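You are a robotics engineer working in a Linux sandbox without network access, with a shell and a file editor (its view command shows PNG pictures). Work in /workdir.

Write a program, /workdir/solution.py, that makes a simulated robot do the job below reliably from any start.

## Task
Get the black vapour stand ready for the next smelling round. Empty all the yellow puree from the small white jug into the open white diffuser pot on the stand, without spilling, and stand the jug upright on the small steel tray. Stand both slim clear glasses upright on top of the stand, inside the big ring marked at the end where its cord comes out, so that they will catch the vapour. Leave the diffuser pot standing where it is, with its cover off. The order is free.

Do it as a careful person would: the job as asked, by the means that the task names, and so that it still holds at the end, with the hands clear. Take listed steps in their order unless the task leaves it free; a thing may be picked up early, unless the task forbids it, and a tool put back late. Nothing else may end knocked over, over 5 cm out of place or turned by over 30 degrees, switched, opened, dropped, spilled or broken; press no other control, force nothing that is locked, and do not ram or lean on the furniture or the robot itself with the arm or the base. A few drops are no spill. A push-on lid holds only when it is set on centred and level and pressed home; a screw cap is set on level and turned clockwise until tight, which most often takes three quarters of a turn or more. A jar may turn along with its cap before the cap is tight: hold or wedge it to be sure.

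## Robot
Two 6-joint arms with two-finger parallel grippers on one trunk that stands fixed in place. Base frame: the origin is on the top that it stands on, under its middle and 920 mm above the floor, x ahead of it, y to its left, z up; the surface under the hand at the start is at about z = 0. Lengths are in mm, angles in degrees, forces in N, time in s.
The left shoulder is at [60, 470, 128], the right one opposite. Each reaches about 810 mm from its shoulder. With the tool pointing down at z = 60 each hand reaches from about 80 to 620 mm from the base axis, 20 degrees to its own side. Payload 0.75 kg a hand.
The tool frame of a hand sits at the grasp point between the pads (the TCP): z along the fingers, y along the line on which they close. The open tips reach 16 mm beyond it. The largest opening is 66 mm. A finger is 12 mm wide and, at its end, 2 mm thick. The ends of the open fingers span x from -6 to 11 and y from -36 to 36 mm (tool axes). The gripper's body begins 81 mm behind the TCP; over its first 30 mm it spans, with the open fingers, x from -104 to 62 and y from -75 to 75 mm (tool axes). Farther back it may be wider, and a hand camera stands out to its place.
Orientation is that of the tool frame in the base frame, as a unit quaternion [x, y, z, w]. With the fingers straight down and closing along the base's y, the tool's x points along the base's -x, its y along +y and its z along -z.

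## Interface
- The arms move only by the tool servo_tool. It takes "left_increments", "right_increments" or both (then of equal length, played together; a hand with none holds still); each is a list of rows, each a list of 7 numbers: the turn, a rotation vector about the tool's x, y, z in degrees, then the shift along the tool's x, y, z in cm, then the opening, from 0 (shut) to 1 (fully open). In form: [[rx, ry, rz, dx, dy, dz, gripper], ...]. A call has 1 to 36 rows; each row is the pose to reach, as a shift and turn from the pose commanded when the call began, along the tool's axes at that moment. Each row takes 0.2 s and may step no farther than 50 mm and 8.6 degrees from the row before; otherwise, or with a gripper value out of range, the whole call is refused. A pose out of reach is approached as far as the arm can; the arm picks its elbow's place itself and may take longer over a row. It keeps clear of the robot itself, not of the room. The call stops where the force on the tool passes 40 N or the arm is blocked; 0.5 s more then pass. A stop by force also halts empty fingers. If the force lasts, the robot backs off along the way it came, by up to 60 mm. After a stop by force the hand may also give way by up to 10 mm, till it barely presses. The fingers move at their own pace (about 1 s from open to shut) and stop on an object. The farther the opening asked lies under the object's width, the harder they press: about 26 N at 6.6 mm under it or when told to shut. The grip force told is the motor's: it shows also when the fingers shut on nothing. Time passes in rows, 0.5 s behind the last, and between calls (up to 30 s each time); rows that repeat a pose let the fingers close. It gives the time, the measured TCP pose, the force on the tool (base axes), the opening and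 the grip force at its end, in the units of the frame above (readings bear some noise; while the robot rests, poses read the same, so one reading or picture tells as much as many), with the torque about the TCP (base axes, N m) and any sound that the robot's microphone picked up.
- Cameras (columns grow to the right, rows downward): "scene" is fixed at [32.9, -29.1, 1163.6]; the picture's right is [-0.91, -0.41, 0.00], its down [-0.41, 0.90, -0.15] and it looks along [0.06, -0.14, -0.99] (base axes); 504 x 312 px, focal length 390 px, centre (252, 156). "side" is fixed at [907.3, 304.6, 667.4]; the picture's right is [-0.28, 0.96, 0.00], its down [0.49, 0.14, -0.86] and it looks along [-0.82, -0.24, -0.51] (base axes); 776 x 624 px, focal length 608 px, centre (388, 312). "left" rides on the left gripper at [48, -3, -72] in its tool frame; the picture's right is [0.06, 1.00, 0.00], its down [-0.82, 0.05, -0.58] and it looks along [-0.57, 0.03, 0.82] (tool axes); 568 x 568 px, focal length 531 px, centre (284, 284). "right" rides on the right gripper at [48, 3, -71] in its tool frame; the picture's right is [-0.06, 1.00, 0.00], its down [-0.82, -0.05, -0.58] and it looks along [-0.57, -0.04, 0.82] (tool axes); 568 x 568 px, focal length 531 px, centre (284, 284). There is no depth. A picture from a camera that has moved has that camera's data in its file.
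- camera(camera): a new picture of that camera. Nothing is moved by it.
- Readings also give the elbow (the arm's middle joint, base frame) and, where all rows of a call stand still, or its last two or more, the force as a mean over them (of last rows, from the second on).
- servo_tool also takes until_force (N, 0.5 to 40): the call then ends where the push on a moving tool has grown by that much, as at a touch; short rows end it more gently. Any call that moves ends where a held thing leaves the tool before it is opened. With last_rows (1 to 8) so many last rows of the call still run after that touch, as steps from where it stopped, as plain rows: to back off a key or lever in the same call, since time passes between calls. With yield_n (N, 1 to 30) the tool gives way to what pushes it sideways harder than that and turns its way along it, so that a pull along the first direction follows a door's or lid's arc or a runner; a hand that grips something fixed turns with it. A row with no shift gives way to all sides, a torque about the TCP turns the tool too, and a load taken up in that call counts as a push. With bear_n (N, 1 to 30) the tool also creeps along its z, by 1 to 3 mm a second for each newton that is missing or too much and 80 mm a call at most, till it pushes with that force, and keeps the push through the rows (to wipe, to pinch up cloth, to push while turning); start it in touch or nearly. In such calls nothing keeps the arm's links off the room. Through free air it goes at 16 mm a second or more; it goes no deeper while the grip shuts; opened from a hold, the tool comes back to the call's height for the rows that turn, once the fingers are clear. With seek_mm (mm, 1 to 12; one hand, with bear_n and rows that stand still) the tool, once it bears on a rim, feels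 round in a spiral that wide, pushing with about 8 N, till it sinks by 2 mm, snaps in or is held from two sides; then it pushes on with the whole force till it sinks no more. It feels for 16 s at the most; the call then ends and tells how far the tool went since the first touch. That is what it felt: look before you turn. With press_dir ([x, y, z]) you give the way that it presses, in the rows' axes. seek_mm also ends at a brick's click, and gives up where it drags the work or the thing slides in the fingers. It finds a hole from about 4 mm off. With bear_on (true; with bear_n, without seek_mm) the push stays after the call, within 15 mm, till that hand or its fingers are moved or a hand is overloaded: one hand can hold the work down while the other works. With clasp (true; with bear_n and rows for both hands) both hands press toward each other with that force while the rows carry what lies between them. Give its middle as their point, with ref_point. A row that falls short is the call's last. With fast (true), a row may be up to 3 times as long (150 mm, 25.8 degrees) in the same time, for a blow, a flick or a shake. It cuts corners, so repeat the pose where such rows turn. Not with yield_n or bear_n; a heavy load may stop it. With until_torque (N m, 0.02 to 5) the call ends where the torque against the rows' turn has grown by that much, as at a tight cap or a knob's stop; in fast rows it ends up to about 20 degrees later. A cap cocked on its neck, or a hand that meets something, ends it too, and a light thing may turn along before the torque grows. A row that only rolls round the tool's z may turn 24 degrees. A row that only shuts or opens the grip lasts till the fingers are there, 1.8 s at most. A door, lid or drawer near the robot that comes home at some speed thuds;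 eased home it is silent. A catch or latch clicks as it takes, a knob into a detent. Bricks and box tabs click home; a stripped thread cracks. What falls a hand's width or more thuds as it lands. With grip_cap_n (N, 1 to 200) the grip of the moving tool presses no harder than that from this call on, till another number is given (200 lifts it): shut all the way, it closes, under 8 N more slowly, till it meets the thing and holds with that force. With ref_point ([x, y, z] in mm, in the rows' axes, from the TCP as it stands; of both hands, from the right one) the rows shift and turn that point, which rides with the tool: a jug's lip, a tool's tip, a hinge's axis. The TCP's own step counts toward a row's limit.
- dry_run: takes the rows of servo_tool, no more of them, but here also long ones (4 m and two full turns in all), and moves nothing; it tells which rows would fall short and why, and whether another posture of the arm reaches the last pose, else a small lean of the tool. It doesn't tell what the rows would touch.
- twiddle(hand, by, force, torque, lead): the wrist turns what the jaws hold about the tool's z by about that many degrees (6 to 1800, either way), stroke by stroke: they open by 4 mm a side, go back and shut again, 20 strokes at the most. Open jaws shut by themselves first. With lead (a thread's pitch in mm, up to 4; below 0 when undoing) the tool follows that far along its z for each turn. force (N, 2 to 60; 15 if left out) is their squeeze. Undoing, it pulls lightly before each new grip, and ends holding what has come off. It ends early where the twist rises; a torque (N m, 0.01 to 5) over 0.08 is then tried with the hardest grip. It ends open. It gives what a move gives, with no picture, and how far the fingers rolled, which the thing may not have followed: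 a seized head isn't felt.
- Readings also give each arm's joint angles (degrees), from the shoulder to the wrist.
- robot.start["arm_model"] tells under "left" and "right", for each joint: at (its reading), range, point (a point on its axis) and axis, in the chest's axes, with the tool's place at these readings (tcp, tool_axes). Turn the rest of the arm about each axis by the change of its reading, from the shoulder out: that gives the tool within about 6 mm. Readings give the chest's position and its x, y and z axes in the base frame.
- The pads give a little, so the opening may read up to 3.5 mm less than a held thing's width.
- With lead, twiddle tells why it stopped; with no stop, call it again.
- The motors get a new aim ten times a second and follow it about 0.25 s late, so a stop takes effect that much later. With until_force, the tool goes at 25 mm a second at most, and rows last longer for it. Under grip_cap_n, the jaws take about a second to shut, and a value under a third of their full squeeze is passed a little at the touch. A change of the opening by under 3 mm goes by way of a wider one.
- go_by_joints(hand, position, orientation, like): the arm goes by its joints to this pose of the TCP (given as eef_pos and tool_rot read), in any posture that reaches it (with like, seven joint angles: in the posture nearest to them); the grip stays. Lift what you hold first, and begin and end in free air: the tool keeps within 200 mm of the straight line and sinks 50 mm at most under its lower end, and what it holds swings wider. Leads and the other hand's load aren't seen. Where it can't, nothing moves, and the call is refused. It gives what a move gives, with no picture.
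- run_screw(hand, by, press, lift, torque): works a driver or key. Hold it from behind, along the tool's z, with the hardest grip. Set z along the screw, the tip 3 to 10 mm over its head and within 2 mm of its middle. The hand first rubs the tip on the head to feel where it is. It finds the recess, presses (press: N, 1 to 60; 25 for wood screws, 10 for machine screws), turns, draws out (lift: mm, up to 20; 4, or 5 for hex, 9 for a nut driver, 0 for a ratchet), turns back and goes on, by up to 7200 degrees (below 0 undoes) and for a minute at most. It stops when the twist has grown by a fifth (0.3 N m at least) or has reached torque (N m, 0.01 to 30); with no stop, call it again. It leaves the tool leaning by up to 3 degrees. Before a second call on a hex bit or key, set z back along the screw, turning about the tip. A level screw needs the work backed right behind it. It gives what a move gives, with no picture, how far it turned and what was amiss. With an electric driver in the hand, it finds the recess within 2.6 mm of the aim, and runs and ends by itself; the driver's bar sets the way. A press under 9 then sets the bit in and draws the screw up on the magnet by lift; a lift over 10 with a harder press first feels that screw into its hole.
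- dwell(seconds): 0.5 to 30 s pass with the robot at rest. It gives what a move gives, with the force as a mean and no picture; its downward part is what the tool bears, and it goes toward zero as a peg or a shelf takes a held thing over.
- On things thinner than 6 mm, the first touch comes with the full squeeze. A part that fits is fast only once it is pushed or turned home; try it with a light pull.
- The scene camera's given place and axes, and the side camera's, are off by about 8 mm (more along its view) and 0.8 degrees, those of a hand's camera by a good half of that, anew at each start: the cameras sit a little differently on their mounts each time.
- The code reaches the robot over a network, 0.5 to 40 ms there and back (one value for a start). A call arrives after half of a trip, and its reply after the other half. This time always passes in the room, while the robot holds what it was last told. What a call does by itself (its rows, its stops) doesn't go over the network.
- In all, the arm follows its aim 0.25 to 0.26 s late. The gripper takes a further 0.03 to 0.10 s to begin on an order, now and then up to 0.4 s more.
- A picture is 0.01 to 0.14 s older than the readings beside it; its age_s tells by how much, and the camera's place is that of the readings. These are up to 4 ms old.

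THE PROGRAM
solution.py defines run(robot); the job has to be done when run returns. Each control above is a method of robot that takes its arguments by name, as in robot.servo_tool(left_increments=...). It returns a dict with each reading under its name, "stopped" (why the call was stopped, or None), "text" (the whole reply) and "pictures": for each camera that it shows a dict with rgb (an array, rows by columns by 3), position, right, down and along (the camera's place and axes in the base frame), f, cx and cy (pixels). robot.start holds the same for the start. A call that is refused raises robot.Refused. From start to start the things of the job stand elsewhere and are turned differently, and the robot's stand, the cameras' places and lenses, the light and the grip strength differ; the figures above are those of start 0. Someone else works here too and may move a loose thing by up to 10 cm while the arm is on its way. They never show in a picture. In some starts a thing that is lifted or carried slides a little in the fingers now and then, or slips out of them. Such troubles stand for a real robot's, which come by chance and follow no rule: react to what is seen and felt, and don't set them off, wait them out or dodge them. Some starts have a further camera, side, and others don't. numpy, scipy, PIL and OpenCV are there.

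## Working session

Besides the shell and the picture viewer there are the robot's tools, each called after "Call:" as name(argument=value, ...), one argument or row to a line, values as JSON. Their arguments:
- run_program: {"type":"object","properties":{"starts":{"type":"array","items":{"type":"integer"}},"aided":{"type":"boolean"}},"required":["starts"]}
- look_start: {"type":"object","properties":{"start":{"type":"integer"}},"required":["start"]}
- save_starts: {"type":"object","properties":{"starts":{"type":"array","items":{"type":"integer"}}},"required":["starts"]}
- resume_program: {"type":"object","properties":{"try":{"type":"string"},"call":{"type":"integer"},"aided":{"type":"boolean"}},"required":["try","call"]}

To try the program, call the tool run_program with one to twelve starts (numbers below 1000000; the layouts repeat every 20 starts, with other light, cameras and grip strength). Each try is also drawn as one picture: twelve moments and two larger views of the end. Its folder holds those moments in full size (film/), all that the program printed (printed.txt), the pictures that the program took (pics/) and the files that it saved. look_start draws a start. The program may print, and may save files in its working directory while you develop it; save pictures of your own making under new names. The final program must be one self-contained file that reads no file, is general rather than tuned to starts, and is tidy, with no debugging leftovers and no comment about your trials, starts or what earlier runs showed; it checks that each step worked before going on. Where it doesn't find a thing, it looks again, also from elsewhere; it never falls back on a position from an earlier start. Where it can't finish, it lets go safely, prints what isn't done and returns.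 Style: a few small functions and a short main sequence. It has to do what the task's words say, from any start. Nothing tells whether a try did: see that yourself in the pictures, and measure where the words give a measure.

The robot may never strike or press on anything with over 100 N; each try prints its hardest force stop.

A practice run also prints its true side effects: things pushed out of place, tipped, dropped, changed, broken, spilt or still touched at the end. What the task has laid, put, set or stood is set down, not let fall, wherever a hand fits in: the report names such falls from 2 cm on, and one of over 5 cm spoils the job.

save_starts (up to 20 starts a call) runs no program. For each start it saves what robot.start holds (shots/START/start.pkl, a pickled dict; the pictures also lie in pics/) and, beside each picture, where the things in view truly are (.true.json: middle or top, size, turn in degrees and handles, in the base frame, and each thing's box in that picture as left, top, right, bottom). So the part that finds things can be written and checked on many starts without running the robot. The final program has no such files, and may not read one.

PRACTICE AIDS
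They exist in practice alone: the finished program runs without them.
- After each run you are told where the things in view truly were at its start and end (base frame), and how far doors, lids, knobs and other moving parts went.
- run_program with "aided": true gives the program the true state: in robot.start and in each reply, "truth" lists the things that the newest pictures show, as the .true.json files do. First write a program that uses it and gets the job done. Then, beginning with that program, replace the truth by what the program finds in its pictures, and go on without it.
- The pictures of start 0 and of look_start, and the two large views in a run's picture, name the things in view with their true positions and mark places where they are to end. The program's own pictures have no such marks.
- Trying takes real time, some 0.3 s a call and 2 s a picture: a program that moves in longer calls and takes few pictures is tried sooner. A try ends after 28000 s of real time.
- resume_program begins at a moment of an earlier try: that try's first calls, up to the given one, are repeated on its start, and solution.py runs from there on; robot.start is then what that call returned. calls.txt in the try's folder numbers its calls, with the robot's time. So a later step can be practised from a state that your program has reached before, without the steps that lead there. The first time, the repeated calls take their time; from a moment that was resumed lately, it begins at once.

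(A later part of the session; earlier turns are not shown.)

View /workdir/runs/029_start212/film.png

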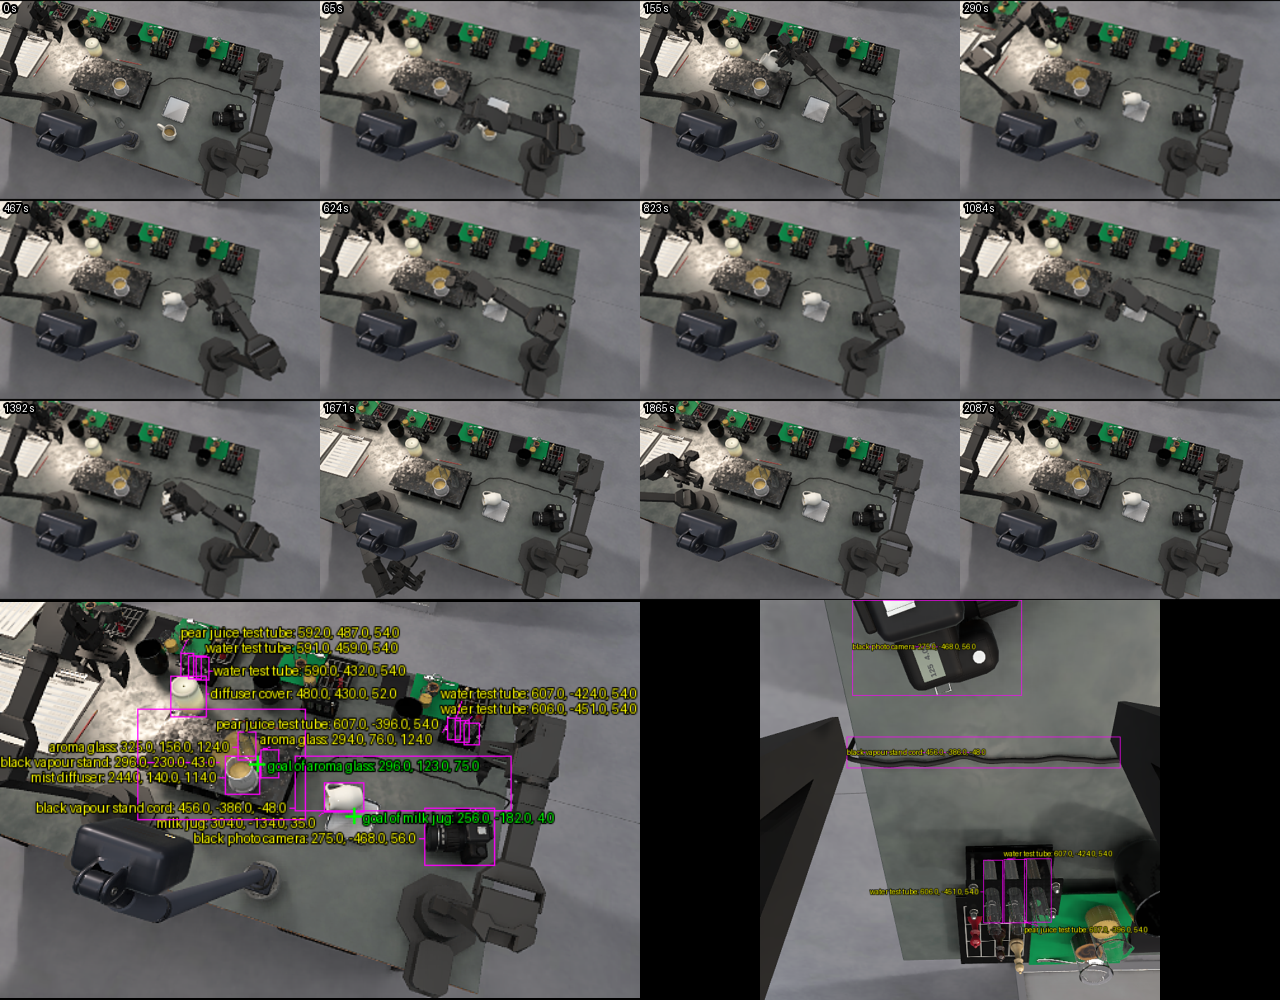

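```bash
cd /workdir && head -230 runs/029_start212/calls.txt | cut -c1-200; ls runs/029_start212/pics | grep png | head -80
```

```text
1 0.1 s camera
2 5.6 s camera
3 5.7 s camera
4 11.3 s go_by_joints
5 12.5 s go_by_joints
6 13.8 s go_by_joints
7 14.7 s go_by_joints
8 15.8 s go_by_joints
9 17.1 s go_by_joints
10 17.1 s camera
11 18.3 s go_by_joints
12 19.5 s go_by_joints
13 20.7 s go_by_joints
14 21.9 s go_by_joints
15 23.1 s go_by_joints
16 24.3 s go_by_joints
17 24.3 s camera
18 25.5 s go_by_joints
19 26.7 s go_by_joints
20 27.9 s go_by_joints
21 29.1 s go_by_joints
22 30.2 s go_by_joints
23 31.4 s go_by_joints
24 32.6 s go_by_joints
25 33.8 s go_by_joints
26 33.8 s camera
27 35.0 s go_by_joints
28 36.2 s go_by_joints
29 37.3 s go_by_joints
30 38.5 s go_by_joints
31 38.5 s camera
32 39.8 s go_by_joints
33 41.1 s go_by_joints
34 42.3 s go_by_joints
35 42.3 s camera
36 43.8 s go_by_joints
37 43.8 s camera
38 45.4 s go_by_joints
39 46.9 s go_by_joints
40 48.2 s go_by_joints
41 49.2 s go_by_joints
42 50.4 s go_by_joints
43 51.3 s go_by_joints
44 52.4 s go_by_joints
45 53.5 s go_by_joints
46 53.5 s camera
47 54.8 s go_by_joints
48 55.9 s go_by_joints
49 57.0 s go_by_joints
50 58.2 s go_by_joints
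51 58.2 s camera
52 59.5 s go_by_joints
53 60.7 s go_by_joints
54 60.7 s camera
55 62.0 s go_by_joints
56 63.2 s go_by_joints
57 63.2 s camera
58 64.7 s go_by_joints
59 66.0 s go_by_joints
60 67.4 s go_by_joints
61 67.4 s camera
62 68.8 s go_by_joints
63 69.9 s go_by_joints
64 71.1 s go_by_joints
65 72.3 s go_by_joints
66 72.3 s camera
67 98.9 s go_by_joints
68 98.9 s camera
69 104.5 s go_by_joints
70 104.6 s camera
71 108.5 s go_by_joints
72 109.8 s go_by_joints
73 111.2 s go_by_joints
74 112.4 s go_by_joints
75 113.7 s go_by_joints
76 115.0 s go_by_joints
77 115.0 s camera
78 118.6 s go_by_joints
79 118.7 s camera
80 119.0 s camera
81 119.1 s camera
82 121.6 s go_by_joints
83 122.9 s go_by_joints
84 124.4 s go_by_joints
85 125.9 s go_by_joints
86 125.9 s camera
87 128.7 s go_by_joints
88 129.8 s go_by_joints
89 131.0 s go_by_joints
90 132.1 s go_by_joints
91 133.3 s go_by_joints
92 134.4 s go_by_joints
93 134.5 s camera
94 134.5 s camera
95 136.9 s servo_tool
96 138.6 s servo_tool
97 138.7 s camera
98 140.2 s servo_tool
99 140.2 s camera
100 142.1 s servo_tool
101 143.6 s servo_tool
102 145.4 s servo_tool
103 148.0 s servo_tool
104 148.0 s camera
105 148.1 s camera
106 148.1 s camera
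107 151.5 s go_by_joints
108 152.6 s go_by_joints
109 153.7 s go_by_joints
110 154.5 s go_by_joints
111 154.5 s camera
112 154.6 s camera
113 154.7 s camera
114 155.8 s camera
115 155.8 s camera
116 156.8 s servo_tool
117 157.5 s servo_tool
118 158.2 s servo_tool
119 159.0 s servo_tool
120 159.7 s servo_tool
121 160.4 s servo_tool
122 162.0 s servo_tool
123 162.7 s servo_tool
124 164.2 s servo_tool
125 164.2 s camera
126 164.3 s camera
127 164.4 s camera
128 167.1 s servo_tool
129 167.1 s camera
130 167.2 s camera
131 167.2 s camera
132 169.0 s servo_tool
133 169.7 s servo_tool
134 170.8 s servo_tool
135 171.7 s servo_tool
136 172.4 s servo_tool
137 173.3 s servo_tool
138 174.6 s servo_tool
139 175.7 s servo_tool
140 176.8 s servo_tool
141 178.0 s servo_tool
142 179.1 s servo_tool
143 185.6 s dwell
144 191.8 s servo_tool
145 191.8 s camera
146 191.8 s camera
147 194.0 s go_by_joints
148 195.2 s go_by_joints
149 195.2 s camera
150 195.2 s camera
151 195.3 s camera
152 198.5 s servo_tool
153 200.1 s servo_tool
154 201.6 s servo_tool
155 204.0 s servo_tool
156 206.3 s servo_tool
157 207.6 s servo_tool
158 208.3 s servo_tool
159 209.9 s servo_tool
160 209.9 s camera
161 209.9 s camera
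162 212.4 s go_by_joints
163 213.9 s go_by_joints
164 213.9 s camera
165 215.5 s go_by_joints
166 215.5 s camera
167 216.9 s go_by_joints
168 216.9 s camera
169 218.4 s go_by_joints
170 219.5 s go_by_joints
171 219.5 s camera
172 220.9 s go_by_joints
173 220.9 s camera
174 222.7 s go_by_joints
175 222.7 s camera
176 224.6 s go_by_joints
177 224.6 s camera
178 226.1 s go_by_joints
179 226.1 s camera
180 227.9 s go_by_joints
181 227.9 s camera
182 229.5 s go_by_joints
183 230.7 s go_by_joints
184 230.7 s camera
185 232.5 s go_by_joints
186 232.6 s camera
187 234.2 s go_by_joints
188 234.3 s camera
189 236.0 s go_by_joints
190 236.0 s camera
191 237.5 s go_by_joints
192 238.7 s go_by_joints
193 239.8 s go_by_joints
194 240.9 s go_by_joints
195 242.3 s go_by_joints
196 243.7 s go_by_joints
197 243.7 s camera
198 245.6 s go_by_joints
199 247.0 s go_by_joints
200 248.2 s go_by_joints
201 249.4 s go_by_joints
202 249.4 s camera
203 251.0 s go_by_joints
204 252.2 s go_by_joints
205 253.5 s go_by_joints
206 254.8 s go_by_joints
207 254.8 s camera
208 256.3 s go_by_joints
209 256.3 s camera
210 258.2 s go_by_joints
211 259.7 s go_by_joints
212 261.0 s go_by_joints
213 261.1 s camera
214 262.8 s go_by_joints
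215 264.1 s go_by_joints
216 265.4 s go_by_joints
217 265.4 s camera
218 267.0 s go_by_joints
219 267.1 s camera
220 268.8 s go_by_joints
221 270.1 s go_by_joints
222 271.2 s go_by_joints
223 272.2 s go_by_joints
224 272.2 s camera
225 273.8 s go_by_joints
226 275.0 s go_by_joints
227 275.0 s camera
228 276.9 s go_by_joints
229 276.9 s camera
230 278.4 s go_by_joints
000_left.png
000_right.png
000_scene.png
000_side.png
001_scene.png
002_scene.png
003_side.png
012_left.png
020_left.png
030_left.png
036_left.png
041_left.png
043_left.png
054_right.png
060_right.png
063_right.png
066_right.png
071_right.png
077_right.png
080_right.png
083_right.png
091_left.png
094_left.png
095_scene.png
096_side.png
1002_right.png
1004_right.png
1011_left.png
1019_right.png
1021_right.png
1023_right.png
102_right.png
1030_left.png
1035_right.png
1039_right.png
1041_right.png
1048_left.png
1054_right.png
1060_left.png
1067_right.png
1069_right.png
1076_left.png
1081_right.png
1086_left.png
1092_right.png
1098_left.png
1103_right.png
110_scene.png
1113_left.png
1116_left.png
111_side.png
1122_right.png
1124_right.png
1130_left.png
1135_right.png
1138_left.png
1144_right.png
114_right.png
1152_left.png
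1153_scene.png
1154_side.png
1160_right.png
1162_right.png
1168_left.png
116_right.png
1173_right.png
1175_right.png
1177_right.png
1184_left.png
1190_right.png
1193_right.png
1195_right.png
1197_right.png
1200_right.png
1202_right.png
1204_right.png
1210_left.png
1215_left.png
1221_right.png
1228_left.png
```

```bash
cd /workdir && cat build.sh && cat p5_job.py
```

```text
#!/bin/bash
cd /workdir
cat p1_geometry.py p2_room.py p3_vision.py p4_arm.py p5_job.py > sol.py
if [ "$1" = final ]; then cp sol.py solution.py; else cat sol.py dbg.py > solution.py; fi
if [ "$1" = noside ]; then cat >> solution.py <<'EOT'
_run2 = run
def run(robot):
    robot.start['pictures'].pop('side', None); _run2(robot)
EOT
fi
if [ -n "$2" ]; then cat $2 >> solution.py; fi
python3 -m py_compile solution.py && wc -l sol.py
# ---------------------------------------------------------------- looking

EYE, GAZE = np.array([47., 0, -72]), np.array([-.454, 0, .891])  # a hand camera, and a line of sight between the fingers
TOP = {'pot': 77, 'jug': 100, 'glass': 98, 'tray': 4}
SURE = {'pot': .35, 'jug': .4, 'glass': .45, 'lying glass': .42, 'tray': .3, 'stand': .17,
        'handle': .35, 'top handle': .35}  # scores that chance hardly reaches


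def viewpoints(arm, point):
    """Postures from which the hand's camera sees the point, and how poor the view from each is."""
    azimuth, pitch, distance = grid(range(0, 360, 15), (60, 75, 90, 105, 120), (240, 300, 370, 450)).T
    tools = shift(*point) @ aim(azimuth, pitch) @ shift(*-(EYE + distance[:, None] * GAZE).T)
    q = inverse(arm.hand, tools, 1)
    rays = point + np.linspace(.2, 1, 12)[:, None] * (apply(tools, EYE[None]) - point)
    hidden = (30 - to_things(rays, arm.cell.things).min(1)).clip(0)
    usable = (arm.room(q, floor=CLUTTER) > arm.cell.margin) & (q[:, 4] > 12)
    return q[usable], (distance / 100 + np.abs(pitch - 100) / 20 + hidden / 8)[usable]


def look_at(cell, point, unlike=()):
    """A picture of the point by the hand that sees it best, and from elsewhere than the places `unlike`."""
    options = []
    for arm in cell.arms:
        q, costs = viewpoints(arm, point)
        costs += np.abs(q - arm.joints()).max(1) / 100 + cell.random.random(len(q)) / 2
        for eye in unlike:
            costs += (130 - apart(forward(arm.hand, q) @ shift(*EYE), eye)).clip(0) / 25
        options += [(cost, arm, posture) for cost, posture in zip(costs, q)]
    if options:
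        _, arm, posture = min(options, key=lambda option: option[0])
        arm.travel(posture)
        return arm.view()


def covers(view, points):
    """Which points lie well within the picture, clear of the fingers and not too far off."""
    u, v = np.moveaxis(view.pixels(points) - view.centre, -1, 0) / view.f
    rays = view.pose[:3, 3] - points
    return ((np.abs(u) < np.where(v < -.2, .44, .24)) & (np.abs(v) < .42)
            & (norm(rays, axis=1) < 480) & (rays[:, 2] > .55 * norm(rays, axis=1)))


def first_views(cell):
    """Pictures in which to seek the stand: from the fixed cameras, then from the hands, all round."""
    yield from map(cell.view, cell.fixed)
    for x, y in grid((300, -200, 50), (0, -250, 250)):
        yield look_at(cell, np.array([x, y, POT_RIM]))


def find_stand(cell):
    """Roughly where the pot and the stand under it are."""
    for view in filter(None, first_views(cell)):
        for _, pot in search([view], 'pot', around(shift(z=PLATE), 700, STEP['pot']), 4, 0 if view.motors is None else 25)[:2]:
            score, stand = search([view], 'stand', around(pot @ shift(z=-PLATE), 215, STEP['stand']))[0]
            if score > SURE['stand']:
                return shift(*pot[:2, 3], PLATE), shift(z=-stand[2, 3]) @ stand
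    raise Trouble('the stand with the pot was not seen')


def take_bearings(cell):
    """Find the pot and the stand, and by looking at pot and jug from varied postures, the errors of arms and cameras."""
    cell.things['pot'], cell.things['stand'] = find_stand(cell)
    views = [cell.view(camera) for camera in cell.fixed]
    rough = {'pot': cell.things['pot'], 'stand': cell.things['stand'], 'jug': search(views, 'jug', table_spots(cell, 'jug'))[0][1]}
    marks = [('pot', 'jug')] * len(views)
    for arm in reversed(cell.arms):
        visited = [arm.joints()]
        for name in ('pot', 'pot', 'pot', 'pot', 'jug', 'jug'):
            q, poorness = viewpoints(arm, rough[name][:3, 3] + (0, 0, TOP[name]))
            if len(q):
                novelty = norm((q[:, None] - visited) * (1, 1, 1, 1.5, 1.5, .3), axis=2).min(1)
                visited.append(q[(novelty - 14 * poorness + cell.random.normal(0, 5, len(q))).argmax()])
                arm.travel(visited[-1])
                views.append(cell.view(arm.hand, arm.motors()))
                marks.append([name])
    poses, errors = calibrate(views, marks, rough)
    cell.things.update(pot=poses['pot'], stand=poses['stand'])
    cell.errors.update(errors)
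    cell.margin, cell.overview = 25, views[:len(cell.fixed)]


def on_plate(cell, points):
    return (np.abs(apply(inv(cell.things['stand']), points)[:, :2]) < (215, 110)).all(1)


def on_table(cell, points):
    return apply(inv(cell.things['stand']), points)[:, 1] > -400


def on_tray(cell, points):
    return (np.abs(apply(inv(cell.things.get('tray', shift(9e3))), points)[:, :2]) < (62, 57)).all(1)


def free_spots(cell, name, near, reach):
    """Places on table, tray or stand, within reach of `near`, where the thing could be standing."""
    spots = around(near, reach, STEP[kind_of(name)])
    spots[:, 2] = np.where(on_plate(cell, spots) & (kind_of(name) == 'glass'), PLATE, TRAY_FLOOR * on_tray(cell, spots))
    return spots[to_things(spots + (0, 0, 20), cell.without(name, 'tray', 'jug' if name == 'tray' else name)) > 15]


def table_spots(cell, name):
    """The free spots on the robot's side of the table."""
    spots = free_spots(cell, name, cell.things['stand'] @ shift(100, -150), 600)
    return spots[on_table(cell, spots)]


def is_standing(pose):
    return pose[2, 2] > .5


def recognise(view, looks, spots):
    """The best match at the spots: its score in terms of a sure one, and its pose."""
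    matches = []
    for look in looks:
        _, thinned = np.unique((spots - spots[0] + .5) // STEP[look], axis=0, return_index=True)
        score, pose = search([view], look, spots[thinned])[0]
        matches.append((score / SURE[look], pose))
        if matches[-1][0] > 1.3:
            break
    return max(matches, key=lambda match: match[0])


def examine(cell, name, looks, view, spots):
    """The thing's pose and a picture of it, if it is at one of the spots; in doubt a second picture has to agree."""
    kind = kind_of(name)
    sureness, pose = recognise(view, looks, spots)
    if sureness > 1.3 and is_standing(pose) and norm(pose[:3, 3] - spots[0]) < 40:
        return pose, view
    if sureness > .8:
        middle = pose if is_standing(pose) else pose @ inv(LAID)
        view = look_at(cell, middle[:3, 3] + (0, 0, TOP[kind] if is_standing(pose) else 20), [view.pose])
        again, seen = recognise(view, looks, around(middle, 30, STEP[kind])) if view else (0, pose)
        if again + sureness > 2 and apart(seen, pose) < 10:
            return seen, view


def seek(cell, name, looks, spots):
    """Look at the spots in their order, starting over from elsewhere and going farther each time."""
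    top, eyes = (0, 0, TOP[kind_of(name)]), []
    for pictures in (3, 8, 30):
        left, earlier = spots, list(eyes)
        while len(left) and len(eyes) < len(earlier) + pictures:
            view, seen = look_at(cell, left[0] + top, earlier), norm(left - left[0], axis=1) < 40
            if view:
                eyes.append(view.pose)
                seen |= covers(view, left + top)
                found = examine(cell, name, looks, view, left[seen])
                if found:
                    return found
            left = left[~seen]
    raise Trouble(f'the {name} was not seen')


def find(cell, name):
    """Find a thing, from where it last was outward, else where the fixed cameras suggest; gives a picture of it."""
    kind, last = kind_of(name), cell.things.pop(name, None)
    spots = table_spots(cell, name)
    if last is None:
        hints = search(cell.overview, kind, spots[spots[:, 2] < PLATE], 8)
        order = np.min([norm(spots - pose[:3, 3], axis=1) + 12 * k for k, (_, pose) in enumerate(hints)], 0)
    else:
        order = norm(spots[:, :2] - last[:2, 3], axis=1)
    looks = [kind] + ['lying glass'] * (kind == 'glass' and name in cell.handled)
    cell.things[name], view = seek(cell, name, looks, spots[order.argsort()])
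    return view


def glance(cell, name):
    """Follow a big thing with the fixed cameras; gives whether it has been moved."""
    kind, last = kind_of(name), cell.things[name]
    views = [cell.view(camera) for camera in cell.fixed]
    for view, arm in product(views, cell.arms):
        if arm.held:
            view.ignore(apply(arm.pose() @ inv(arm.grip), circle(42, 100)))
    score, pose = search(views, kind, around(last, 130, STEP[kind]))[0]
    if apart(pose, last) > 8 and score > max(.9 * SURE[kind], refine(views, kind, last, (4, 4, 0, 0, 0, 0))[0] + .08):
        cell.things[name] = pose
    return apart(cell.things[name], last) > 0


# ---------------------------------------------------------------- picking up and setting down

BACK, HIGH, LIFT = 80., 200., 165.  # how far a hand backs off, and how high it and its load then rise
OPENING, WIDTH = {'jug': .5, 'glass': 1.}, {'jug': (5, 18), 'glass': (27, 41)}
ENOUGH, AMPLE = 5., 20.  # clearances
YAW, LEANS = np.arange(0, 360, 10.), np.array([0., -9, 9, -18, 18])  # a jug that has rolled in the fingers may have to lean


def raised(poses, height):
    return shift(z=(height - poses[..., 2, 3]).clip(0)) @ poses


def way_in(tools):
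    """The tool's way down from above, and in along its own axis."""
    before = tools @ shift(z=-BACK)
    return np.stack([raised(before, HIGH), raised(before, HIGH - 50), before, tools @ shift(z=-BACK / 2), tools], -3)


def access(arm, name, places, grip):
    """For each bend of the wrist and place: the room to take or leave the thing there, and the postures above it."""
    gap = 66 * OPENING[kind_of(name)]
    empty, room = arm.postures(way_in(places @ grip), gap=gap, without=[name])
    ups = np.stack([shift(z=35.) @ places, raised(places, LIFT - 50), raised(places, LIFT)], -3) @ grip
    loaded, loaded_room = arm.postures(ups, gap=gap / 2, load=name, grip=grip)
    return np.minimum(room, loaded_room), empty[..., 0, :], loaded[..., -1, :]


def best(merits):
    return np.unravel_index(merits.argmax(), merits.shape)


def sight(arm, name, place, grip):
    """Where the thing before the hand now is; trouble if it has left its place."""
    look, reach, pivot = 'glass', (12, 12, 0, 0, 0, 0), np.eye(4)
    if not is_standing(place):
        look, reach, pivot = 'lying glass', (0, 12, 0, 0, 0, 6), inv(LAID)
    elif name == 'jug':
        look, reach = ('handle', (12, 0, 9, 0, 0, 0)) if grip[2, 2] > -.7 else ('top handle', (6, 12, 0, 0, 0, 0))
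    score, seen = refine([arm.view()], look, place, reach, pivot)
    if score < .7 * SURE[look] or apart(seen, place) > 11:
        raise Trouble(f'the {name} is not seen where it was')
    return seen


def grasp(arm, name, place, grip, above):
    """Come down by the posture `above`, make sure the thing is still at its place, and shut the fingers on it."""
    arm.travel(above)
    if name == 'jug' and glance(arm.cell, name):
        raise Trouble('the jug has been moved')
    arm.errand = name, place @ grip
    arm.cell.handled.add(name)
    arm.jaws(OPENING[kind_of(name)])
    for back, mm in ((BACK, 20), (35., 12)):
        arm.slide(place @ grip @ shift(z=-back), mm)
        arm.settle(place @ grip @ shift(z=-back), 3)
        place = sight(arm, name, place, grip)
    arm.slide(place @ grip, 7)
    arm.settle(place @ grip, 2)
    arm.grip = inv(place) @ arm.pose()
    arm.grip = arm.grip @ shift(y=difference(arm.grip, grip)[1])
    arm.jaws(0)
    arm.held, arm.cell.things[name] = name, place
    check_hold(arm)


def holds(arm):
    narrow, wide = WIDTH[kind_of(arm.held)]
    return narrow < arm.read('grip_width') < wide


def check_hold(arm):
    if not holds(arm):
        raise Trouble(f'the {arm.held} is not in the fingers')


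def lift(arm):
    place = arm.pose() @ inv(arm.grip)
    arm.slide(shift(z=30.) @ place @ arm.grip, 6)
    check_hold(arm)
    arm.slide(raised(place, LIFT) @ arm.grip)
    check_hold(arm)


def set_down(arm, place):
    """Lower the load till the place bears it: the hand then stops sinking and feels a push."""
    tool, level = place @ arm.grip, 48.
    arm.errand = arm.held, tool
    arm.slide(shift(z=level) @ tool)
    check_hold(arm)
    free = arm.read('wrist_force')[2]
    for _ in range(25):
        error = arm.error(tool)
        height, step = -error[0, 2], np.clip(-error[0, 2] - 13, 4, 12)
        if height < -16:
            break
        if height > 16:
            free = max(free, arm.read('wrist_force')[2])
        if height > 5:
            arm.bias[:2] += .5 * error[0, :2].clip(-6, 6)
        level -= step
        arm.slide(shift(z=level) @ tool, 3)
        if arm.read('wrist_force')[2] > free + 4 and height + arm.error(tool)[0, 2] < .75 * step:
            return check_hold(arm)
    raise Trouble(f'the {arm.held} met no ground')


def let_go(arm):
    """Open the fingers, back out the way they came and rise."""
    name, tool = arm.errand
    if arm.held:
        arm.cell.things[name], tool = arm.pose() @ inv(arm.grip), arm.pose()
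    arm.jaws(OPENING[kind_of(name)])
    arm.held, arm.errand, arm.bias, way = None, None, np.zeros(6), way_in(tool)
    if arm.pose()[2, 3] < way[0, 2, 3] - 15:
        arm.slide(way[2], 10)
        arm.slide(way[0], 20)
        arm.settle(way[0], 10)
    arm.jaws(1.)


def carry(arm, room, postures, dislikes=0.):
    """Carry the load to the best of the roomy postures that it can get to upright; gives that one's index."""
    merit = np.where(room > ENOUGH, room.clip(max=AMPLE) - dislikes - np.abs(postures - arm.joints()).max(-1) / 15, -999)
    for _ in range(4):
        k = best(merit)
        if merit[k] > -999:
            try:
                path = arm.way_to(postures[k])
            except Trouble:
                merit[np.abs(postures - postures[k]).max(-1) < 30] = -999
            else:
                arm.go_along(path)
                check_hold(arm)
                return k[1]
    raise Trouble(f'the {arm.held} cannot be brought to its place')


def feel(arm):
    """See how the load now lies in the fingers; gives whether it has shifted much."""
    pose, pivot = arm.pose() @ inv(arm.grip), shift(*arm.grip[:3, 3])
    if arm.held == 'jug':
        witnesses = [(arm.cell.view(camera), 'held jug') for camera in arm.cell.fixed]
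        seen = track(witnesses + [(arm.view(), 'held handle')], pose, np.array([1.5, 3, 6, 12, 6, 6]), pivot)
    else:
        witnesses = [(arm.view(), 'glass')]
        seen = track(witnesses, pose, np.array([2, 1, 9, .7, 1, .7]), pivot)
    if max(view.score(look, seen[None], .5) for view, look in witnesses) < .33:
        return False
    arm.grip = inv(seen) @ arm.pose()
    return np.abs(difference(pose @ pivot, seen @ pivot)).max() > 7


def bring(arm, options):
    """Carry the load to the best of the options, choosing anew if it has shifted on the way."""
    for _ in range(3):
        choice = carry(arm, *options())
        if not feel(arm):
            break
    return choice


def put(arm, places, dislikes=0.):
    """Set the load down on one of the places; a jug that lands leaning rights itself."""
    leans = LEANS if arm.held == 'jug' else LEANS[:1]
    dislikes = (np.zeros((len(places), 1)) + np.reshape(dislikes, (-1, 1)) + np.abs(leans) / 1.5).ravel()
    places = (places[:, None] @ shift(z=np.abs(leans) / 2) @ turn('x', leans)).reshape(-1, 4, 4)
    set_down(arm, places[bring(arm, lambda: (*access(arm, arm.held, places, arm.grip)[::2], dislikes))])
    let_go(arm)


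def spare_places(cell, name, near, rest=np.eye(4)):
    """Free places on the table about `near`, and how little each is liked."""
    spots = around(shift(*near[:2, 3]), 250, 40)
    spots = spots[(to_things(spots, cell.without(name)) > 60) & on_table(cell, spots)]
    places = (shift(*spots.T)[:, None] @ turn('z', YAW[::3])).reshape(-1, 4, 4)
    return places @ rest, apart(places, near) / 20 + 8 * cell.random.random(len(places))


def recover(cell):
    """Set what is still held down where it was or on a free place nearby, and get the hands clear."""
    for arm in cell.arms:
        if arm.held and holds(arm):
            if (arm.pose() @ inv(arm.grip))[2, 3] < LIFT - 40:
                lift(arm)
            was = cell.things[arm.held]
            places, dislikes = spare_places(cell, arm.held, was, np.eye(4) if is_standing(was) else LAID)
            put(arm, np.vstack([was[None], places]), np.r_[0, dislikes])
        elif arm.errand:
            let_go(arm)


# ---------------------------------------------------------------- the jug

LIP, TILTS = np.array([39., 0, 99]), np.arange(0, 131, 5.)
# One finger through the handle, the steeper the lower so that it clears the loop's top, and how little each hold is liked.
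HOLDS = [(shift(-71, 0, height) @ aim(90 * side, pitch) @ shift(-2, 0, 3), pitch / 2 - 8)
         for side in (1, -1) for pitch, height in ((16, 65), (22, 63.5), (28, 62))]
PINCHES = [shift(-55, 0, 88) @ aim(0, pitch) @ turn('z', roll) for pitch in (90, 70, 105, 50) for roll in (0, 180)]


def pouring(pot, leans, azimuths):
    """The jug's poses as it tips about its lip, which comes down over the pot's mouth."""
    height = np.interp(TILTS, (0, 45, 70, 140), (150, 62, 27, 22)) + POT_RIM
    back = np.interp(TILTS, (0, 45, 70, 100, 140), (52, 22, 12, 8, 0))
    lips = shift(*pot[:2, 3]) @ turn('z', azimuths)[..., None, :, :] @ shift(-back, 0, height) @ turn('y', TILTS)
    return lips @ turn('x', leans)[..., None, :, :] @ shift(*-LIP)


def pour_access(arm, grip, leans, azimuths):
    """For each bend and way of pouring: the room for it, and the posture in which it begins."""
    tools = pouring(arm.cell.things['pot'], leans, azimuths)[:, ::2] @ grip
    q, room = arm.postures(tools, gap=12, load='jug', grip=grip, without=['pot'])
    room = np.minimum(room, arm.postures(tools, gap=12, without=['jug'])[1])
    return np.fmin(room, (q[..., 2].min(-1) - STRETCHED) / 2), q[..., 0, :]


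def tray_places(cell):
    return shift(*cell.things['tray'][:2, 3], TRAY_FLOOR) @ turn('z', YAW)


def jug_holds(cell, places):
    """For each arm and hold: the merit of taking the jug at the places, given that it must pour and reach the tray."""
    for arm in cell.arms:
        for grip, dislike in HOLDS:
            later = np.minimum(pour_access(arm, grip, 0., YAW)[0].max(1), access(arm, 'jug', tray_places(cell), grip)[0].max(1))
            if later.max() > ENOUGH:
                room, above, _ = access(arm, 'jug', places, grip)
                room = np.minimum(room, later.max())
                merit = room.clip(max=AMPLE) - dislike - 3 * (later < AMPLE)[:, None]
                yield np.where(room > ENOUGH, merit, -99), arm, grip, above


def turn_jug(cell):
    """Pinch the top of the handle and slide the jug round on the table, to where a hand can take it."""
    jug = cell.things['jug']
    moves = grid((0, -45, 45), (0, -45, 45), [0], [0], [0], range(-150, 151, 15))
    places = jug @ nudge(moves)
    merits = np.max([np.full(len(places), -99)] + [merit.max(0) for merit, *_ in jug_holds(cell, places)], 0)
    merits = merits - norm(moves * (.12, .12, 0, 0, 0, .04), axis=1)
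    for k in np.argsort(-merits)[:min(40, (merits > -50).sum())]:
        path = jug @ nudge(np.outer(np.linspace(0, 1, 10), moves[k]))
        for arm in cell.arms:
            for grip in PINCHES:
                q, room = arm.postures(way_in(path[[0, -1]] @ grip), gap=33, without=['jug'])
                room = np.minimum(room.min(1), arm.postures(path @ grip, gap=12, load='jug', grip=grip, floor=-50)[1])
                if room.max() > 2 * ENOUGH:
                    grasp(arm, 'jug', jug, grip, q[room.argmax(), 0, 0])
                    arm.follow(jug @ nudge(np.outer(np.linspace(0, 1, 36), moves[k])) @ arm.grip)
                    return let_go(arm)


def take_jug(cell):
    """Take the jug by its handle, turning it first where no good hold is to be had."""
    for least in (ENOUGH, -50, -50):
        jug = cell.things['jug']
        options = list(jug_holds(cell, jug[None]))
        if options and max(option[0].max() for option in options) > least:
            merit, arm, grip, above = max(options, key=lambda option: option[0].max())
            grasp(arm, 'jug', jug, grip, above[best(merit)])
            lift(arm)
            return arm
        turn_jug(cell)
        find(cell, 'jug')
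    raise Trouble('no hand can take the jug')


def pour(cell, arm):
    """Tip the jug over the pot stage by stage, let it drain, and right it again whatever happens."""
    ways = grid(LEANS, YAW)
    for _ in range(3):
        way = ways[bring(arm, lambda: (*pour_access(arm, arm.grip, *ways.T), np.abs(ways[:, 0]) * 1.5))]
        if not glance(cell, 'pot'):
            break
    jugs, done = pouring(cell.things['pot'], *way), 0
    try:
        for end in np.searchsorted(TILTS, (5, 30, 50, *range(65, 140, 10))):
            arm.follow(jugs[done:end] @ arm.grip)
            done = end
            check_hold(arm)
            if TILTS[end - 1] in (45, 60):
                feel(arm)
            arm.settle(jugs[end - 1] @ arm.grip, 5)
        cell.call('dwell', seconds=6)
    finally:
        arm.bias[2] = max(arm.bias[2], 0) + 15
        arm.follow(jugs[done::-1] @ arm.grip)


def is_full(view, jug):
    """Whether puree shows on the jug's floor, in a picture from above."""
    mouth = np.zeros(view.light.shape, np.uint8)
    cv2.fillPoly(mouth, [np.int32(view.pixels(apply(jug, circle(25, 100))))], 1)
    return view.tints['yellow'][mouth > 0].mean() > .08


def serve_jug(cell):
    """Look at the jug and do what it still needs; gives whether it was done already."""
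    if 'tray' not in cell.things or glance(cell, 'tray'):
        find(cell, 'tray')
    full = is_full(find(cell, 'jug'), cell.things['jug'])
    if not full and apart(cell.things['jug'], cell.things['tray']) < 28:
        return True
    arm = take_jug(cell)
    feel(arm)
    if full:
        pour(cell, arm)
    glance(cell, 'tray')
    put(arm, tray_places(cell))
    return False


# ---------------------------------------------------------------- the glasses

GLASS_GRIPS = [(shift(z=72) @ aim(0, pitch) @ turn('z', roll) @ shift(-3), (90 - pitch) / 6 + roll / 90)
               for pitch in (90, 75, 60, 45) for roll in (0, 180)]
LYING_GRIPS = [(shift(-6, 0, z) @ aim(0, pitch) @ turn('z', roll), abs(pitch - 40) / 6 + abs(z - 60) / 8)
               for z, pitch, roll in product((60, 45, 75, 25), (40, 55, 25, 10, 0, -25, -45), (0, 180))]
GLASS_YAW = np.arange(0, 360, 20.)


def ring_places(cell, name):
    """Places for a glass well inside the ring, clear of what stands there, and how little each is liked."""
    ring = cell.things['stand'] @ RING
    radius, angle = grid((0, 30, 48, 56, 63, 71), range(0, 360, 20)).T
    spots = ring @ turn('z', angle) @ shift(radius)
    gap = to_things(spots[:, None, :3, 3] + (0, 0, 40), cell.without(name, 'stand'))[:, 0] - 20
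    keep = (gap > 10) & ((radius > 0) | (angle == 0))
    dislike = np.interp(radius, (48, 63, 71), (0, 4, 15)) + (25 - gap).clip(0) / 3
    return (spots[keep, None] @ turn('z', GLASS_YAW)).reshape(-1, 4, 4), np.repeat(dislike[keep], len(GLASS_YAW))


def laying_places(cell, name):
    """Places to lay a fallen glass on, from which a hand can stand it up."""
    places, dislikes = spare_places(cell, name, cell.things[name], LAID)
    room = np.max([access(arm, name, places, grip)[0] for arm in cell.arms for grip, _ in LYING_GRIPS[:2]], (0, 1))
    return places[room > ENOUGH + 2], dislikes[room > ENOUGH + 2]


def move_glass(cell, name, places, dislikes):
    """Bring the glass to one of the places by the best arm and grip; gives False if there is none."""
    glass, options = cell.things[name], []
    picks, grips = (glass @ turn('z', GLASS_YAW), GLASS_GRIPS) if is_standing(glass) else (glass[None], LYING_GRIPS)
    for arm in cell.arms:
        for grip, dislike in grips:
            room, above, _ = access(arm, name, picks, grip)
            if room.max() > ENOUGH and AMPLE - dislike > max([option[0] for option in options], default=-99):
                later = access(arm, name, places, grip)[0]
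                later = np.where(later > ENOUGH, later.clip(max=AMPLE) - dislikes, -999).max(1, initial=-999)
                merit = (room.clip(max=AMPLE) + later[:, None]) / 2 - dislike - np.abs(above[..., [3, 5]]).sum(-1) / 100
                merit = np.where(room > ENOUGH, merit + cell.random.random(), -999)
                options.append((merit.max(), arm, grip, picks[best(merit)[1]], above[best(merit)]))
    merit, arm, grip, pick, above = max(options, key=lambda option: option[0], default=[-999] * 5)
    if merit > -99:
        grasp(arm, name, pick, grip, above)
        lift(arm)
        put(arm, places, dislikes)
    return merit > -99


def serve_glass(cell, name):
    """Look at the glass and stand it in the ring, or else somewhere handier; gives whether it stood there already."""
    find(cell, name)
    glass, ring = cell.things[name], cell.things['stand'] @ RING
    if is_standing(glass) and apart(glass, ring) < 78 and glass[2, 3] > PLATE / 2:
        return True
    if not (move_glass(cell, name, *ring_places(cell, name)) or move_glass(cell, name, *spare_places(cell, name, ring))
            or move_glass(cell, name, *laying_places(cell, name))):
        raise Trouble(f'no hand can take the {name}')
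    return False


# ---------------------------------------------------------------- the job

GLASSES = 'first glass', 'second glass'
GOALS = [('empty the jug and stand it on the tray', serve_jug)] + [
    (f'stand the {name} in the ring', serve_glass, name) for name in GLASSES]


def survey(cell):
    if not cell.overview:
        take_bearings(cell)
    for name in ('tray', 'jug', *GLASSES):
        if name not in cell.things:
            find(cell, name)
    return True


def park(cell):
    for arm in cell.arms:
        arm.travel(PARKED)
    return True


def achieve(cell, goal, step, *arguments):
    """Repeat a step till it reports that its goal is met, getting out of any trouble in between."""
    for _ in range(5):
        try:
            recover(cell)
            if step(cell, *arguments):
                return True
        except Trouble as trouble:
            print(f'{goal}: {trouble}')
    return False


def run(robot):
    cell, undone = Cell(robot), [goal[0] for goal in GOALS]
    if achieve(cell, 'find the things', survey):
        for _ in ('do', 'check'):
            undone = [goal[0] for goal in GOALS if not achieve(cell, *goal)]
    if not achieve(cell, 'get the hands clear', park):
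        undone.append('get the hands clear')
    print('Not done: ' + '; '.join(undone) if undone else 'All done.')
```

```bash
cd /workdir && ls runs/029_start212/pics | grep png | sort -n | sed -n 20,75p | tr '\n' ' '; cat mont.py; cat dbg.py; cat ov.py; cat fake.py
```

```text
080_right.png 083_right.png 091_left.png 094_left.png 095_scene.png 096_side.png 102_right.png 110_scene.png 111_side.png 114_right.png 116_right.png 122_scene.png 123_side.png 124_right.png 129_scene.png 130_side.png 131_right.png 132_scene.png 133_side.png 144_scene.png 145_side.png 146_right.png 148_scene.png 149_side.png 150_right.png 166_scene.png 167_side.png 170_scene.png 171_side.png 172_right.png 182_scene.png 183_side.png 186_right.png 188_right.png 190_right.png 193_right.png 195_right.png 198_right.png 200_right.png 202_right.png 204_right.png 207_right.png 209_right.png 212_right.png 214_right.png 221_left.png 227_right.png 232_left.png 234_left.png 239_right.png 243_left.png 245_left.png 250_right.png 254_right.png 256_right.png 260_right.png import sys,cv2,numpy as np,os
def mont(files,out,cols=3,scale=1.0,labels=None):
    ims=[cv2.imread(f) if isinstance(f,str) else f.copy() for f in files]
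    h=max(i.shape[0] for i in ims); w=max(i.shape[1] for i in ims)
    o=[]
    for k,(f,i) in enumerate(zip(files,ims)):
        c=np.zeros((h,w,3),np.uint8); c[:i.shape[0],:i.shape[1]]=i
        if scale!=1: c=cv2.resize(c,None,fx=scale,fy=scale,interpolation=cv2.INTER_AREA if scale<1 else cv2.INTER_CUBIC)
        lab=labels[k] if labels else (os.path.basename(f)[:-4] if isinstance(f,str) else str(k))
        cv2.putText(c,lab,(4,14),0,0.5,(0,255,255),1); o.append(c)
    while len(o)%cols: o.append(o[0]*0)
    cv2.imwrite(out,np.vstack([np.hstack(o[i:i+cols]) for i in range(0,len(o),cols)]))
if __name__=='__main__':
    mont(sys.argv[4:],sys.argv[1],int(sys.argv[2]),float(sys.argv[3]))


# ================= development tracing (not part of the final program)
import time as _time, pickle as _pickle, functools as _ft, traceback as _tb, os as _os
np.set_printoptions(precision=1, suppress=True, linewidth=220)
_S = {'cell': None, 'views': [], 'depth': 0, 't0': _time.time(), 'truth': {}, 'n': 0}
def _say(*a): print('%5.0f %4.0f #%d' % (_S['cell'].reading['time'] if _S['cell'] else 0, _time.time() - _S['t0'], _S['n']), ' ' * _S['depth'], *a)
def _p(T): return '(%.1f %.1f %.1f y%.0f t%.1f)' % (*T[:3, 3], np.degrees(np.arctan2(T[1, 0], T[0, 0])), np.degrees(np.arccos(min(1, T[2, 2]))))
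def _f(a):
    if isinstance(a, np.ndarray): return _p(a) if a.shape == (4, 4) else str(a) if a.size <= 12 else 'arr%d' % len(a)
    if isinstance(a, Arm): return a.hand
    if isinstance(a, View): return '%s@%d' % (a.camera, a.number)
    if isinstance(a, (list, tuple)): return '[' + ' '.join(_f(x) for x in a[:3]) + ']'
    if isinstance(a, (float, np.floating)): return '%.2f' % a
    if isinstance(a, dict): return ' '.join('%s=%s' % (k, _f(v)) for k, v in a.items())
    return '' if isinstance(a, Cell) else str(a)
def _trace(owner, name, enter=False, after=None, quiet_inside=False):
    get = (lambda: owner[name]) if isinstance(owner, dict) else (lambda: getattr(owner, name))
    try: f = get()
    except (KeyError, AttributeError): return
    @_ft.wraps(f)
    def g(*a, **k):
        if _S.get('quiet'): return f(*a, **k)
        if enter: _say('>', name, *map(_f, a))
        _S['depth'] += enter; _S['quiet'] = quiet_inside
        try: r = f(*a, **k)
        except Trouble as e:
            if enter: _say('!', name, e)
            raise
        finally: _S['depth'] -= enter; _S['quiet'] = False
        if after: _say(name, after(r, *a))
        elif not enter: _say(name, *map(_f, a), '->', _f(r))
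        return r
    owner.__setitem__(name, g) if isinstance(owner, dict) else setattr(owner, name, g)
_G = globals()
for _n in 'take_bearings find seek glance grasp lift set_down let_go turn_jug take_jug pour serve_jug serve_glass put sight move_glass'.split(): _trace(_G, _n, True)
_trace(_G, 'search', quiet_inside=True); _trace(_G, 'refine'); _trace(_G, 'calibrate', quiet_inside=True, after=lambda r, *a: _f(r[0]) + ' ' + _f(r[1]))
_trace(Arm, 'go_along', after=lambda r, a, q: 'travel %s %d %s at %s' % (a.hand, len(q), q[-1], a.pose()[:3, 3]))
_trace(Arm, 'settle', after=lambda r, a, p, *x: 'err %s bias %s' % (difference(a.pose(), p), a.bias))
_trace(Arm, 'jaws', after=lambda r, a, o: 'w %s f %s' % (a.read('grip_width'), a.read('grasp_force')))
_trace(Arm, 'slide', after=lambda r, a, p, *x: 'to %s err %s F %s w %s' % (p[:3, 3], a.pose()[:3, 3] - p[:3, 3], a.read('wrist_force'), a.read('grip_width')))
_trace(_G, 'is_full', after=lambda r, *a: str(r))
_trace(_G, 'feel', after=lambda r, a: 'grip %s thing %s' % (difference(np.eye(4), a.grip)[:3], _p(a.pose() @ inv(a.grip))))
def _truth(r):
    for t in r.get('truth') or []:
        if t['name'] in ('milk jug', 'aroma glass', 'mist diffuser', 'catch tray'):
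            key = (t['name'], tuple(t.get('centre', t.get('top'))), t.get('yaw'), t.get('tilt'))
            if key not in _S['truth']:
                _S['truth'][key] = 1; _say('   TRUTH', *key)
                for a in _S['cell'].arms:
                    if a.held == 'jug' and t['name'] == 'milk jug': _say('   INHAND', apply(inv(a.pose()), np.array([t['handles'][0], t['centre']])).ravel(), 'told', apply(inv(a.told()), np.array(t['handles']))[0], 'w', a.read('grip_width'))
_init, _call, _view = Cell.__init__, Cell.call, Cell.view
def _i(self, robot):
    _init(self, robot); _S['cell'] = self
    camera = robot.camera
    class R:
        def __getattr__(s, n): return getattr(robot, n)
        def camera(s, **k): r = camera(**k); _S['n'] += 1; _truth(r); return r
    self.robot = R()
def _c(self, control, **k):
    try: r = _call(self, control, **k); _S['n'] += 1
    except Trouble as e: _say('TEXT', e, k.get('like'), [a.motors() for a in self.arms]); raise
    if r: _say('STOPPED', r, '|', self.reading['left_wrist_force'], self.reading['right_wrist_force'])
    for l in self.reading['text'].split('\n'):
        if any(w in l.lower() for w in ('sound', 'hear', 'thud', 'short')): _say('TEXT', l[:200])
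    return r
def _v(self, camera, motors=None):
    v = _view(self, camera, motors); v.number = len(_S['views'])
    _S['views'].append(dict(camera=camera, motors=motors, told=v.told, pose=v.pose, f=v.f, centre=v.centre, jpg=cv2.imencode('.png', v.rgb[..., ::-1])[1], things=dict(self.things),
                            held=[(a.held, a.grip, a.pose()) for a in self.arms if a.held]))
    return v
Cell.__init__, Cell.call, Cell.view = _i, _c, _v
_run = run
def run(robot):
    try: _run(robot)
    except Exception: print(_tb.format_exc()[-900:])
    _say('END', _f(_S['cell'].things)); print('=' * 2600)
    _pickle.dump(dict(views=_S['views'], errors=_S['cell'].errors, things=_S['cell'].things), open('log.pkl', 'wb'))
"""overlay: python3 ov.py RUN n n n ... -> v/ov.png"""
import sys, pickle, glob, cv2, numpy as np
exec(open('/workdir/sol.py').read())
def load(run):
    if '_' in str(run): return pickle.load(open(glob.glob('/workdir/runs/%03d_start%s' % (int(run.split('_')[0]), run.split('_')[1]))[0] + '/log.pkl', 'rb'))
    d = glob.glob('/workdir/runs/%03d_*' % int(run))[0]
    return pickle.load(open(d + '/log.pkl', 'rb'))
def mkview(r):
    rgb = cv2.imdecode(r['jpg'], 1)[..., ::-1].copy(); T = r['told']
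    v = View(dict(rgb=rgb, right=T[:3,0], down=T[:3,1], along=T[:3,2], position=T[:3,3], f=r['f'], cx=r['centre'][0]+.5, cy=r['centre'][1]+.5), r['camera'], r['motors'])
    v.pose = r['pose']; return v
def _ig(view,tool,w):
    finger = np.vstack([(36, 46, -50), *FINGER, (-24.4, 37.4, -65), (0, 90, -65)]) + (0, w / 2 - 33, 0)
    for side in (-1, 1): view.ignore(apply(tool, finger * (1, side, 1)))
View.ignore_fingers=_ig
def draw(im, v, kind, pose, col=(0,0,255), s=1):
    for sort, w, _, pts in LOOKS[kind]:
        rel = inv(v.pose) @ pose
        if (apply(rel, pts[0][:, :3])[:,2] < 20).any(): continue
        for u in v.trace(rel, pts)[0]:
            if np.abs(u).max() < 5000: cv2.circle(im, (int((u[0]+.5)*s*16), int((u[1]+.5)*s*16)), 20, col, -1, cv2.LINE_AA, 4)
def bright(rgb, g=.65):
    return np.ascontiguousarray((255*(rgb[..., ::-1]/255.)**g).astype(np.uint8))
def sheet(ims, cols=3, size=568):
    ims = [cv2.resize(i, (size, int(i.shape[0]*size/i.shape[1]))) for i in ims]
    ims = [np.pad(i, ((0, size-i.shape[0]), (0,0), (0,0))) for i in ims]
    cols = min(cols, len(ims))
    while len(ims) % cols: ims.append(0*ims[0])
    return np.vstack([np.hstack(ims[k:k+cols]) for k in range(0, len(ims), cols)])
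if __name__ == '__main__':
    L = load(sys.argv[1]); ims = []
    for n in map(int, sys.argv[2:]):
        r = L['views'][n]; v = mkview(r); im = bright(v.rgb)
        held = [h[0] for h in r['held']]
        for name, pose in r['things'].items():
            if kind_of(name) in LOOKS and name not in held:
                draw(im, v, kind_of(name) if pose[2,2]>.5 or 'glass' not in name else 'lying glass', pose)
                if name == 'jug': draw(im, v, 'handle', pose, (0,255,0))
        for name, grip, tool in r['held']:
            draw(im, v, kind_of(name), tool @ inv(grip), (255,0,255))
            if name == 'jug': draw(im, v, 'handle', tool @ inv(grip), (0,255,0))
        cv2.putText(im, '%s %d' % (r['camera'], n), (5, 20), 0, .7, (0,255,255), 2); ims.append(im)
    cv2.imwrite('/workdir/v/ov.png', sheet(ims, 3 if len(ims) != 4 else 2, 568 if len(ims) <= 6 else 420))
"""Kinematic stand-in for planning tests."""
import sys,time,sol
from sol import *
from dev import start
from lay import layout
np.set_printoptions(precision=0,suppress=True,linewidth=200)
class Fake:
    class Refused(Exception): pass
    def __init__(s,n):
        s.start=dict(start(n)); s.r=dict(s.start); s.calls=0; s.q={h:np.delete(s.r[h+'_joint angles'],2) for h in SHOULDER}; s.path=0
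    def put(s,h,q):
        s.path+=np.abs(q-s.q[h]).max(); s.q[h]=q; T=forward(h,q); s.r=dict(s.r); s.calls+=1
        s.r.update({h+'_joint angles':np.insert(q,2,0),h+'_eef_pos':T[:3,3],h+'_tool_rot':Rotation.from_matrix(T[:3,:3]).as_quat(),'stopped':None}); return s.r
    def go_by_joints(s,hand,position,orientation,like): return s.put(hand,np.delete(like,2))
    def dwell(s,seconds): return s.r
    def servo_tool(s,**k):
        h=[h for h in SHOULDER if h+'_increments' in k][0]; rows=np.array(k[h+'_increments']); T=forward(h,s.q[h])@nudge(np.c_[rows[:,3:6]*10,rows[:,:3]])
        q=inverse(h,T,np.sign(s.q[h][4]))
        if not ((q>LOWEST)&(q<HIGHEST)).all(): print('   LIMIT',q[[0,-1]])
        return s.put(h,q[-1])
def setup(n,jitter=0):
    r=Fake(n%40); c=Cell(r); o=layout(n%40); c.margin=25; rng=np.random.default_rng(n)
    c.things.update({'stand':o['stand'],'pot':o['pot'],'tray':o['tray'],'jug':o['jug'],'first glass':o['glass1'],'second glass':o['glass2']})
    if jitter:
        name=['jug','first glass','second glass','tray','jug'][(n//20)%5]
        for _ in range(100):
            a=rng.uniform(0,7); P=shift(np.cos(a)*jitter,np.sin(a)*jitter)@c.things[name]
            pts=apply(P,np.array({'jug':[(0,0,5),(-40,0,50)],'tray':[(0,0,5)],'glass':[(0,0,5)]}[kind_of(name)],float))
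            if to_things(pts,c.without(name)).min()>{'jug':50,'tray':95,'glass':35}[kind_of(name)] and apply(inv(o['stand']),pts)[0,1]>-330: c.things[name]=P; break
    return r,c
log=[]
sol.check_hold=lambda a:None; sol.feel=lambda a:None; sol.sight=lambda a,n,p,g:p; sol.is_full=lambda *a:True; sol.holds=lambda a:True; sol.glance=lambda *a:False; sol.find=lambda *a:None; sol.refine=lambda v,k,p,*a:(1,p); Arm.view=lambda s:None
def _down(arm,place): arm.errand=arm.held,place@arm.grip; arm.slide(place@arm.grip); log.append('put r%.0f t%.0f'%(apart(place,arm.cell.things['stand']@RING),np.degrees(np.arccos(place[2,2].clip(-1,1)))))
sol.set_down=_down
_g=sol.grasp
def _grasp(arm,name,place,grip,above): _g(arm,name,place,grip,above); log.append('| %s %s p%.0f c%.0f'%(arm.hand[0],name[:3],np.degrees(np.arcsin(-grip[2,2])),arm.room(arm.joints()[None],66*OPENING[kind_of(name)],without=[name])[0]))
sol.grasp=_grasp
def lay_down(c,n):
    rng=np.random.default_rng(n); name=GLASSES[n%2]
    for _ in range(200):
        P=shift(*rng.normal(0,50,2))@c.things[name]@turn('z',rng.uniform(0,360))
        if to_things(apply(P,np.array([(-40,0,18),(0,0,18),(40,0,18.)])),c.without(name)).min()>19: c.things[name]=P@LAID; return name
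if __name__=='__main__' and sys.argv[-1]=='lying':
  for n in eval(sys.argv[1]):
    r,c=setup(n%40,0); log.clear(); t0=time.time(); c.things['jug']=shift(*c.things['tray'][:2,3],4); name=lay_down(c,n)
    log.append('%s y%.0f '%((c.things[name]@inv(LAID))[:2,3],heading(c.things[name]@inv(LAID)))+'gap %.0f'%(to_things(apply(c.things[name],upright(10,49,90.)),c.without(name)).min()-19))
    try:
        for k in range(5):
            if serve_glass(c,name): break
        else: log.append('NOT DONE')
    except Trouble as e: log.append('TROUBLE %s'%e)
    print(n,*log,'%.0fs'%(time.time()-t0))
elif __name__=='__main__':
  for n in eval(sys.argv[1]):
    r,c=setup(n%40,0) if len(sys.argv)<3 else setup(n,float(sys.argv[2])); log.clear(); t0=time.time()
    try:
        serve_jug(c)
        for g in('first glass','second glass'): serve_glass(c,g)
        for a in c.arms: a.travel(PARKED)
    except Trouble as e: log.append('TROUBLE %s'%e)
    print(n,*log,'calls',r.calls,'%.0fs'%(time.time()-t0))
```

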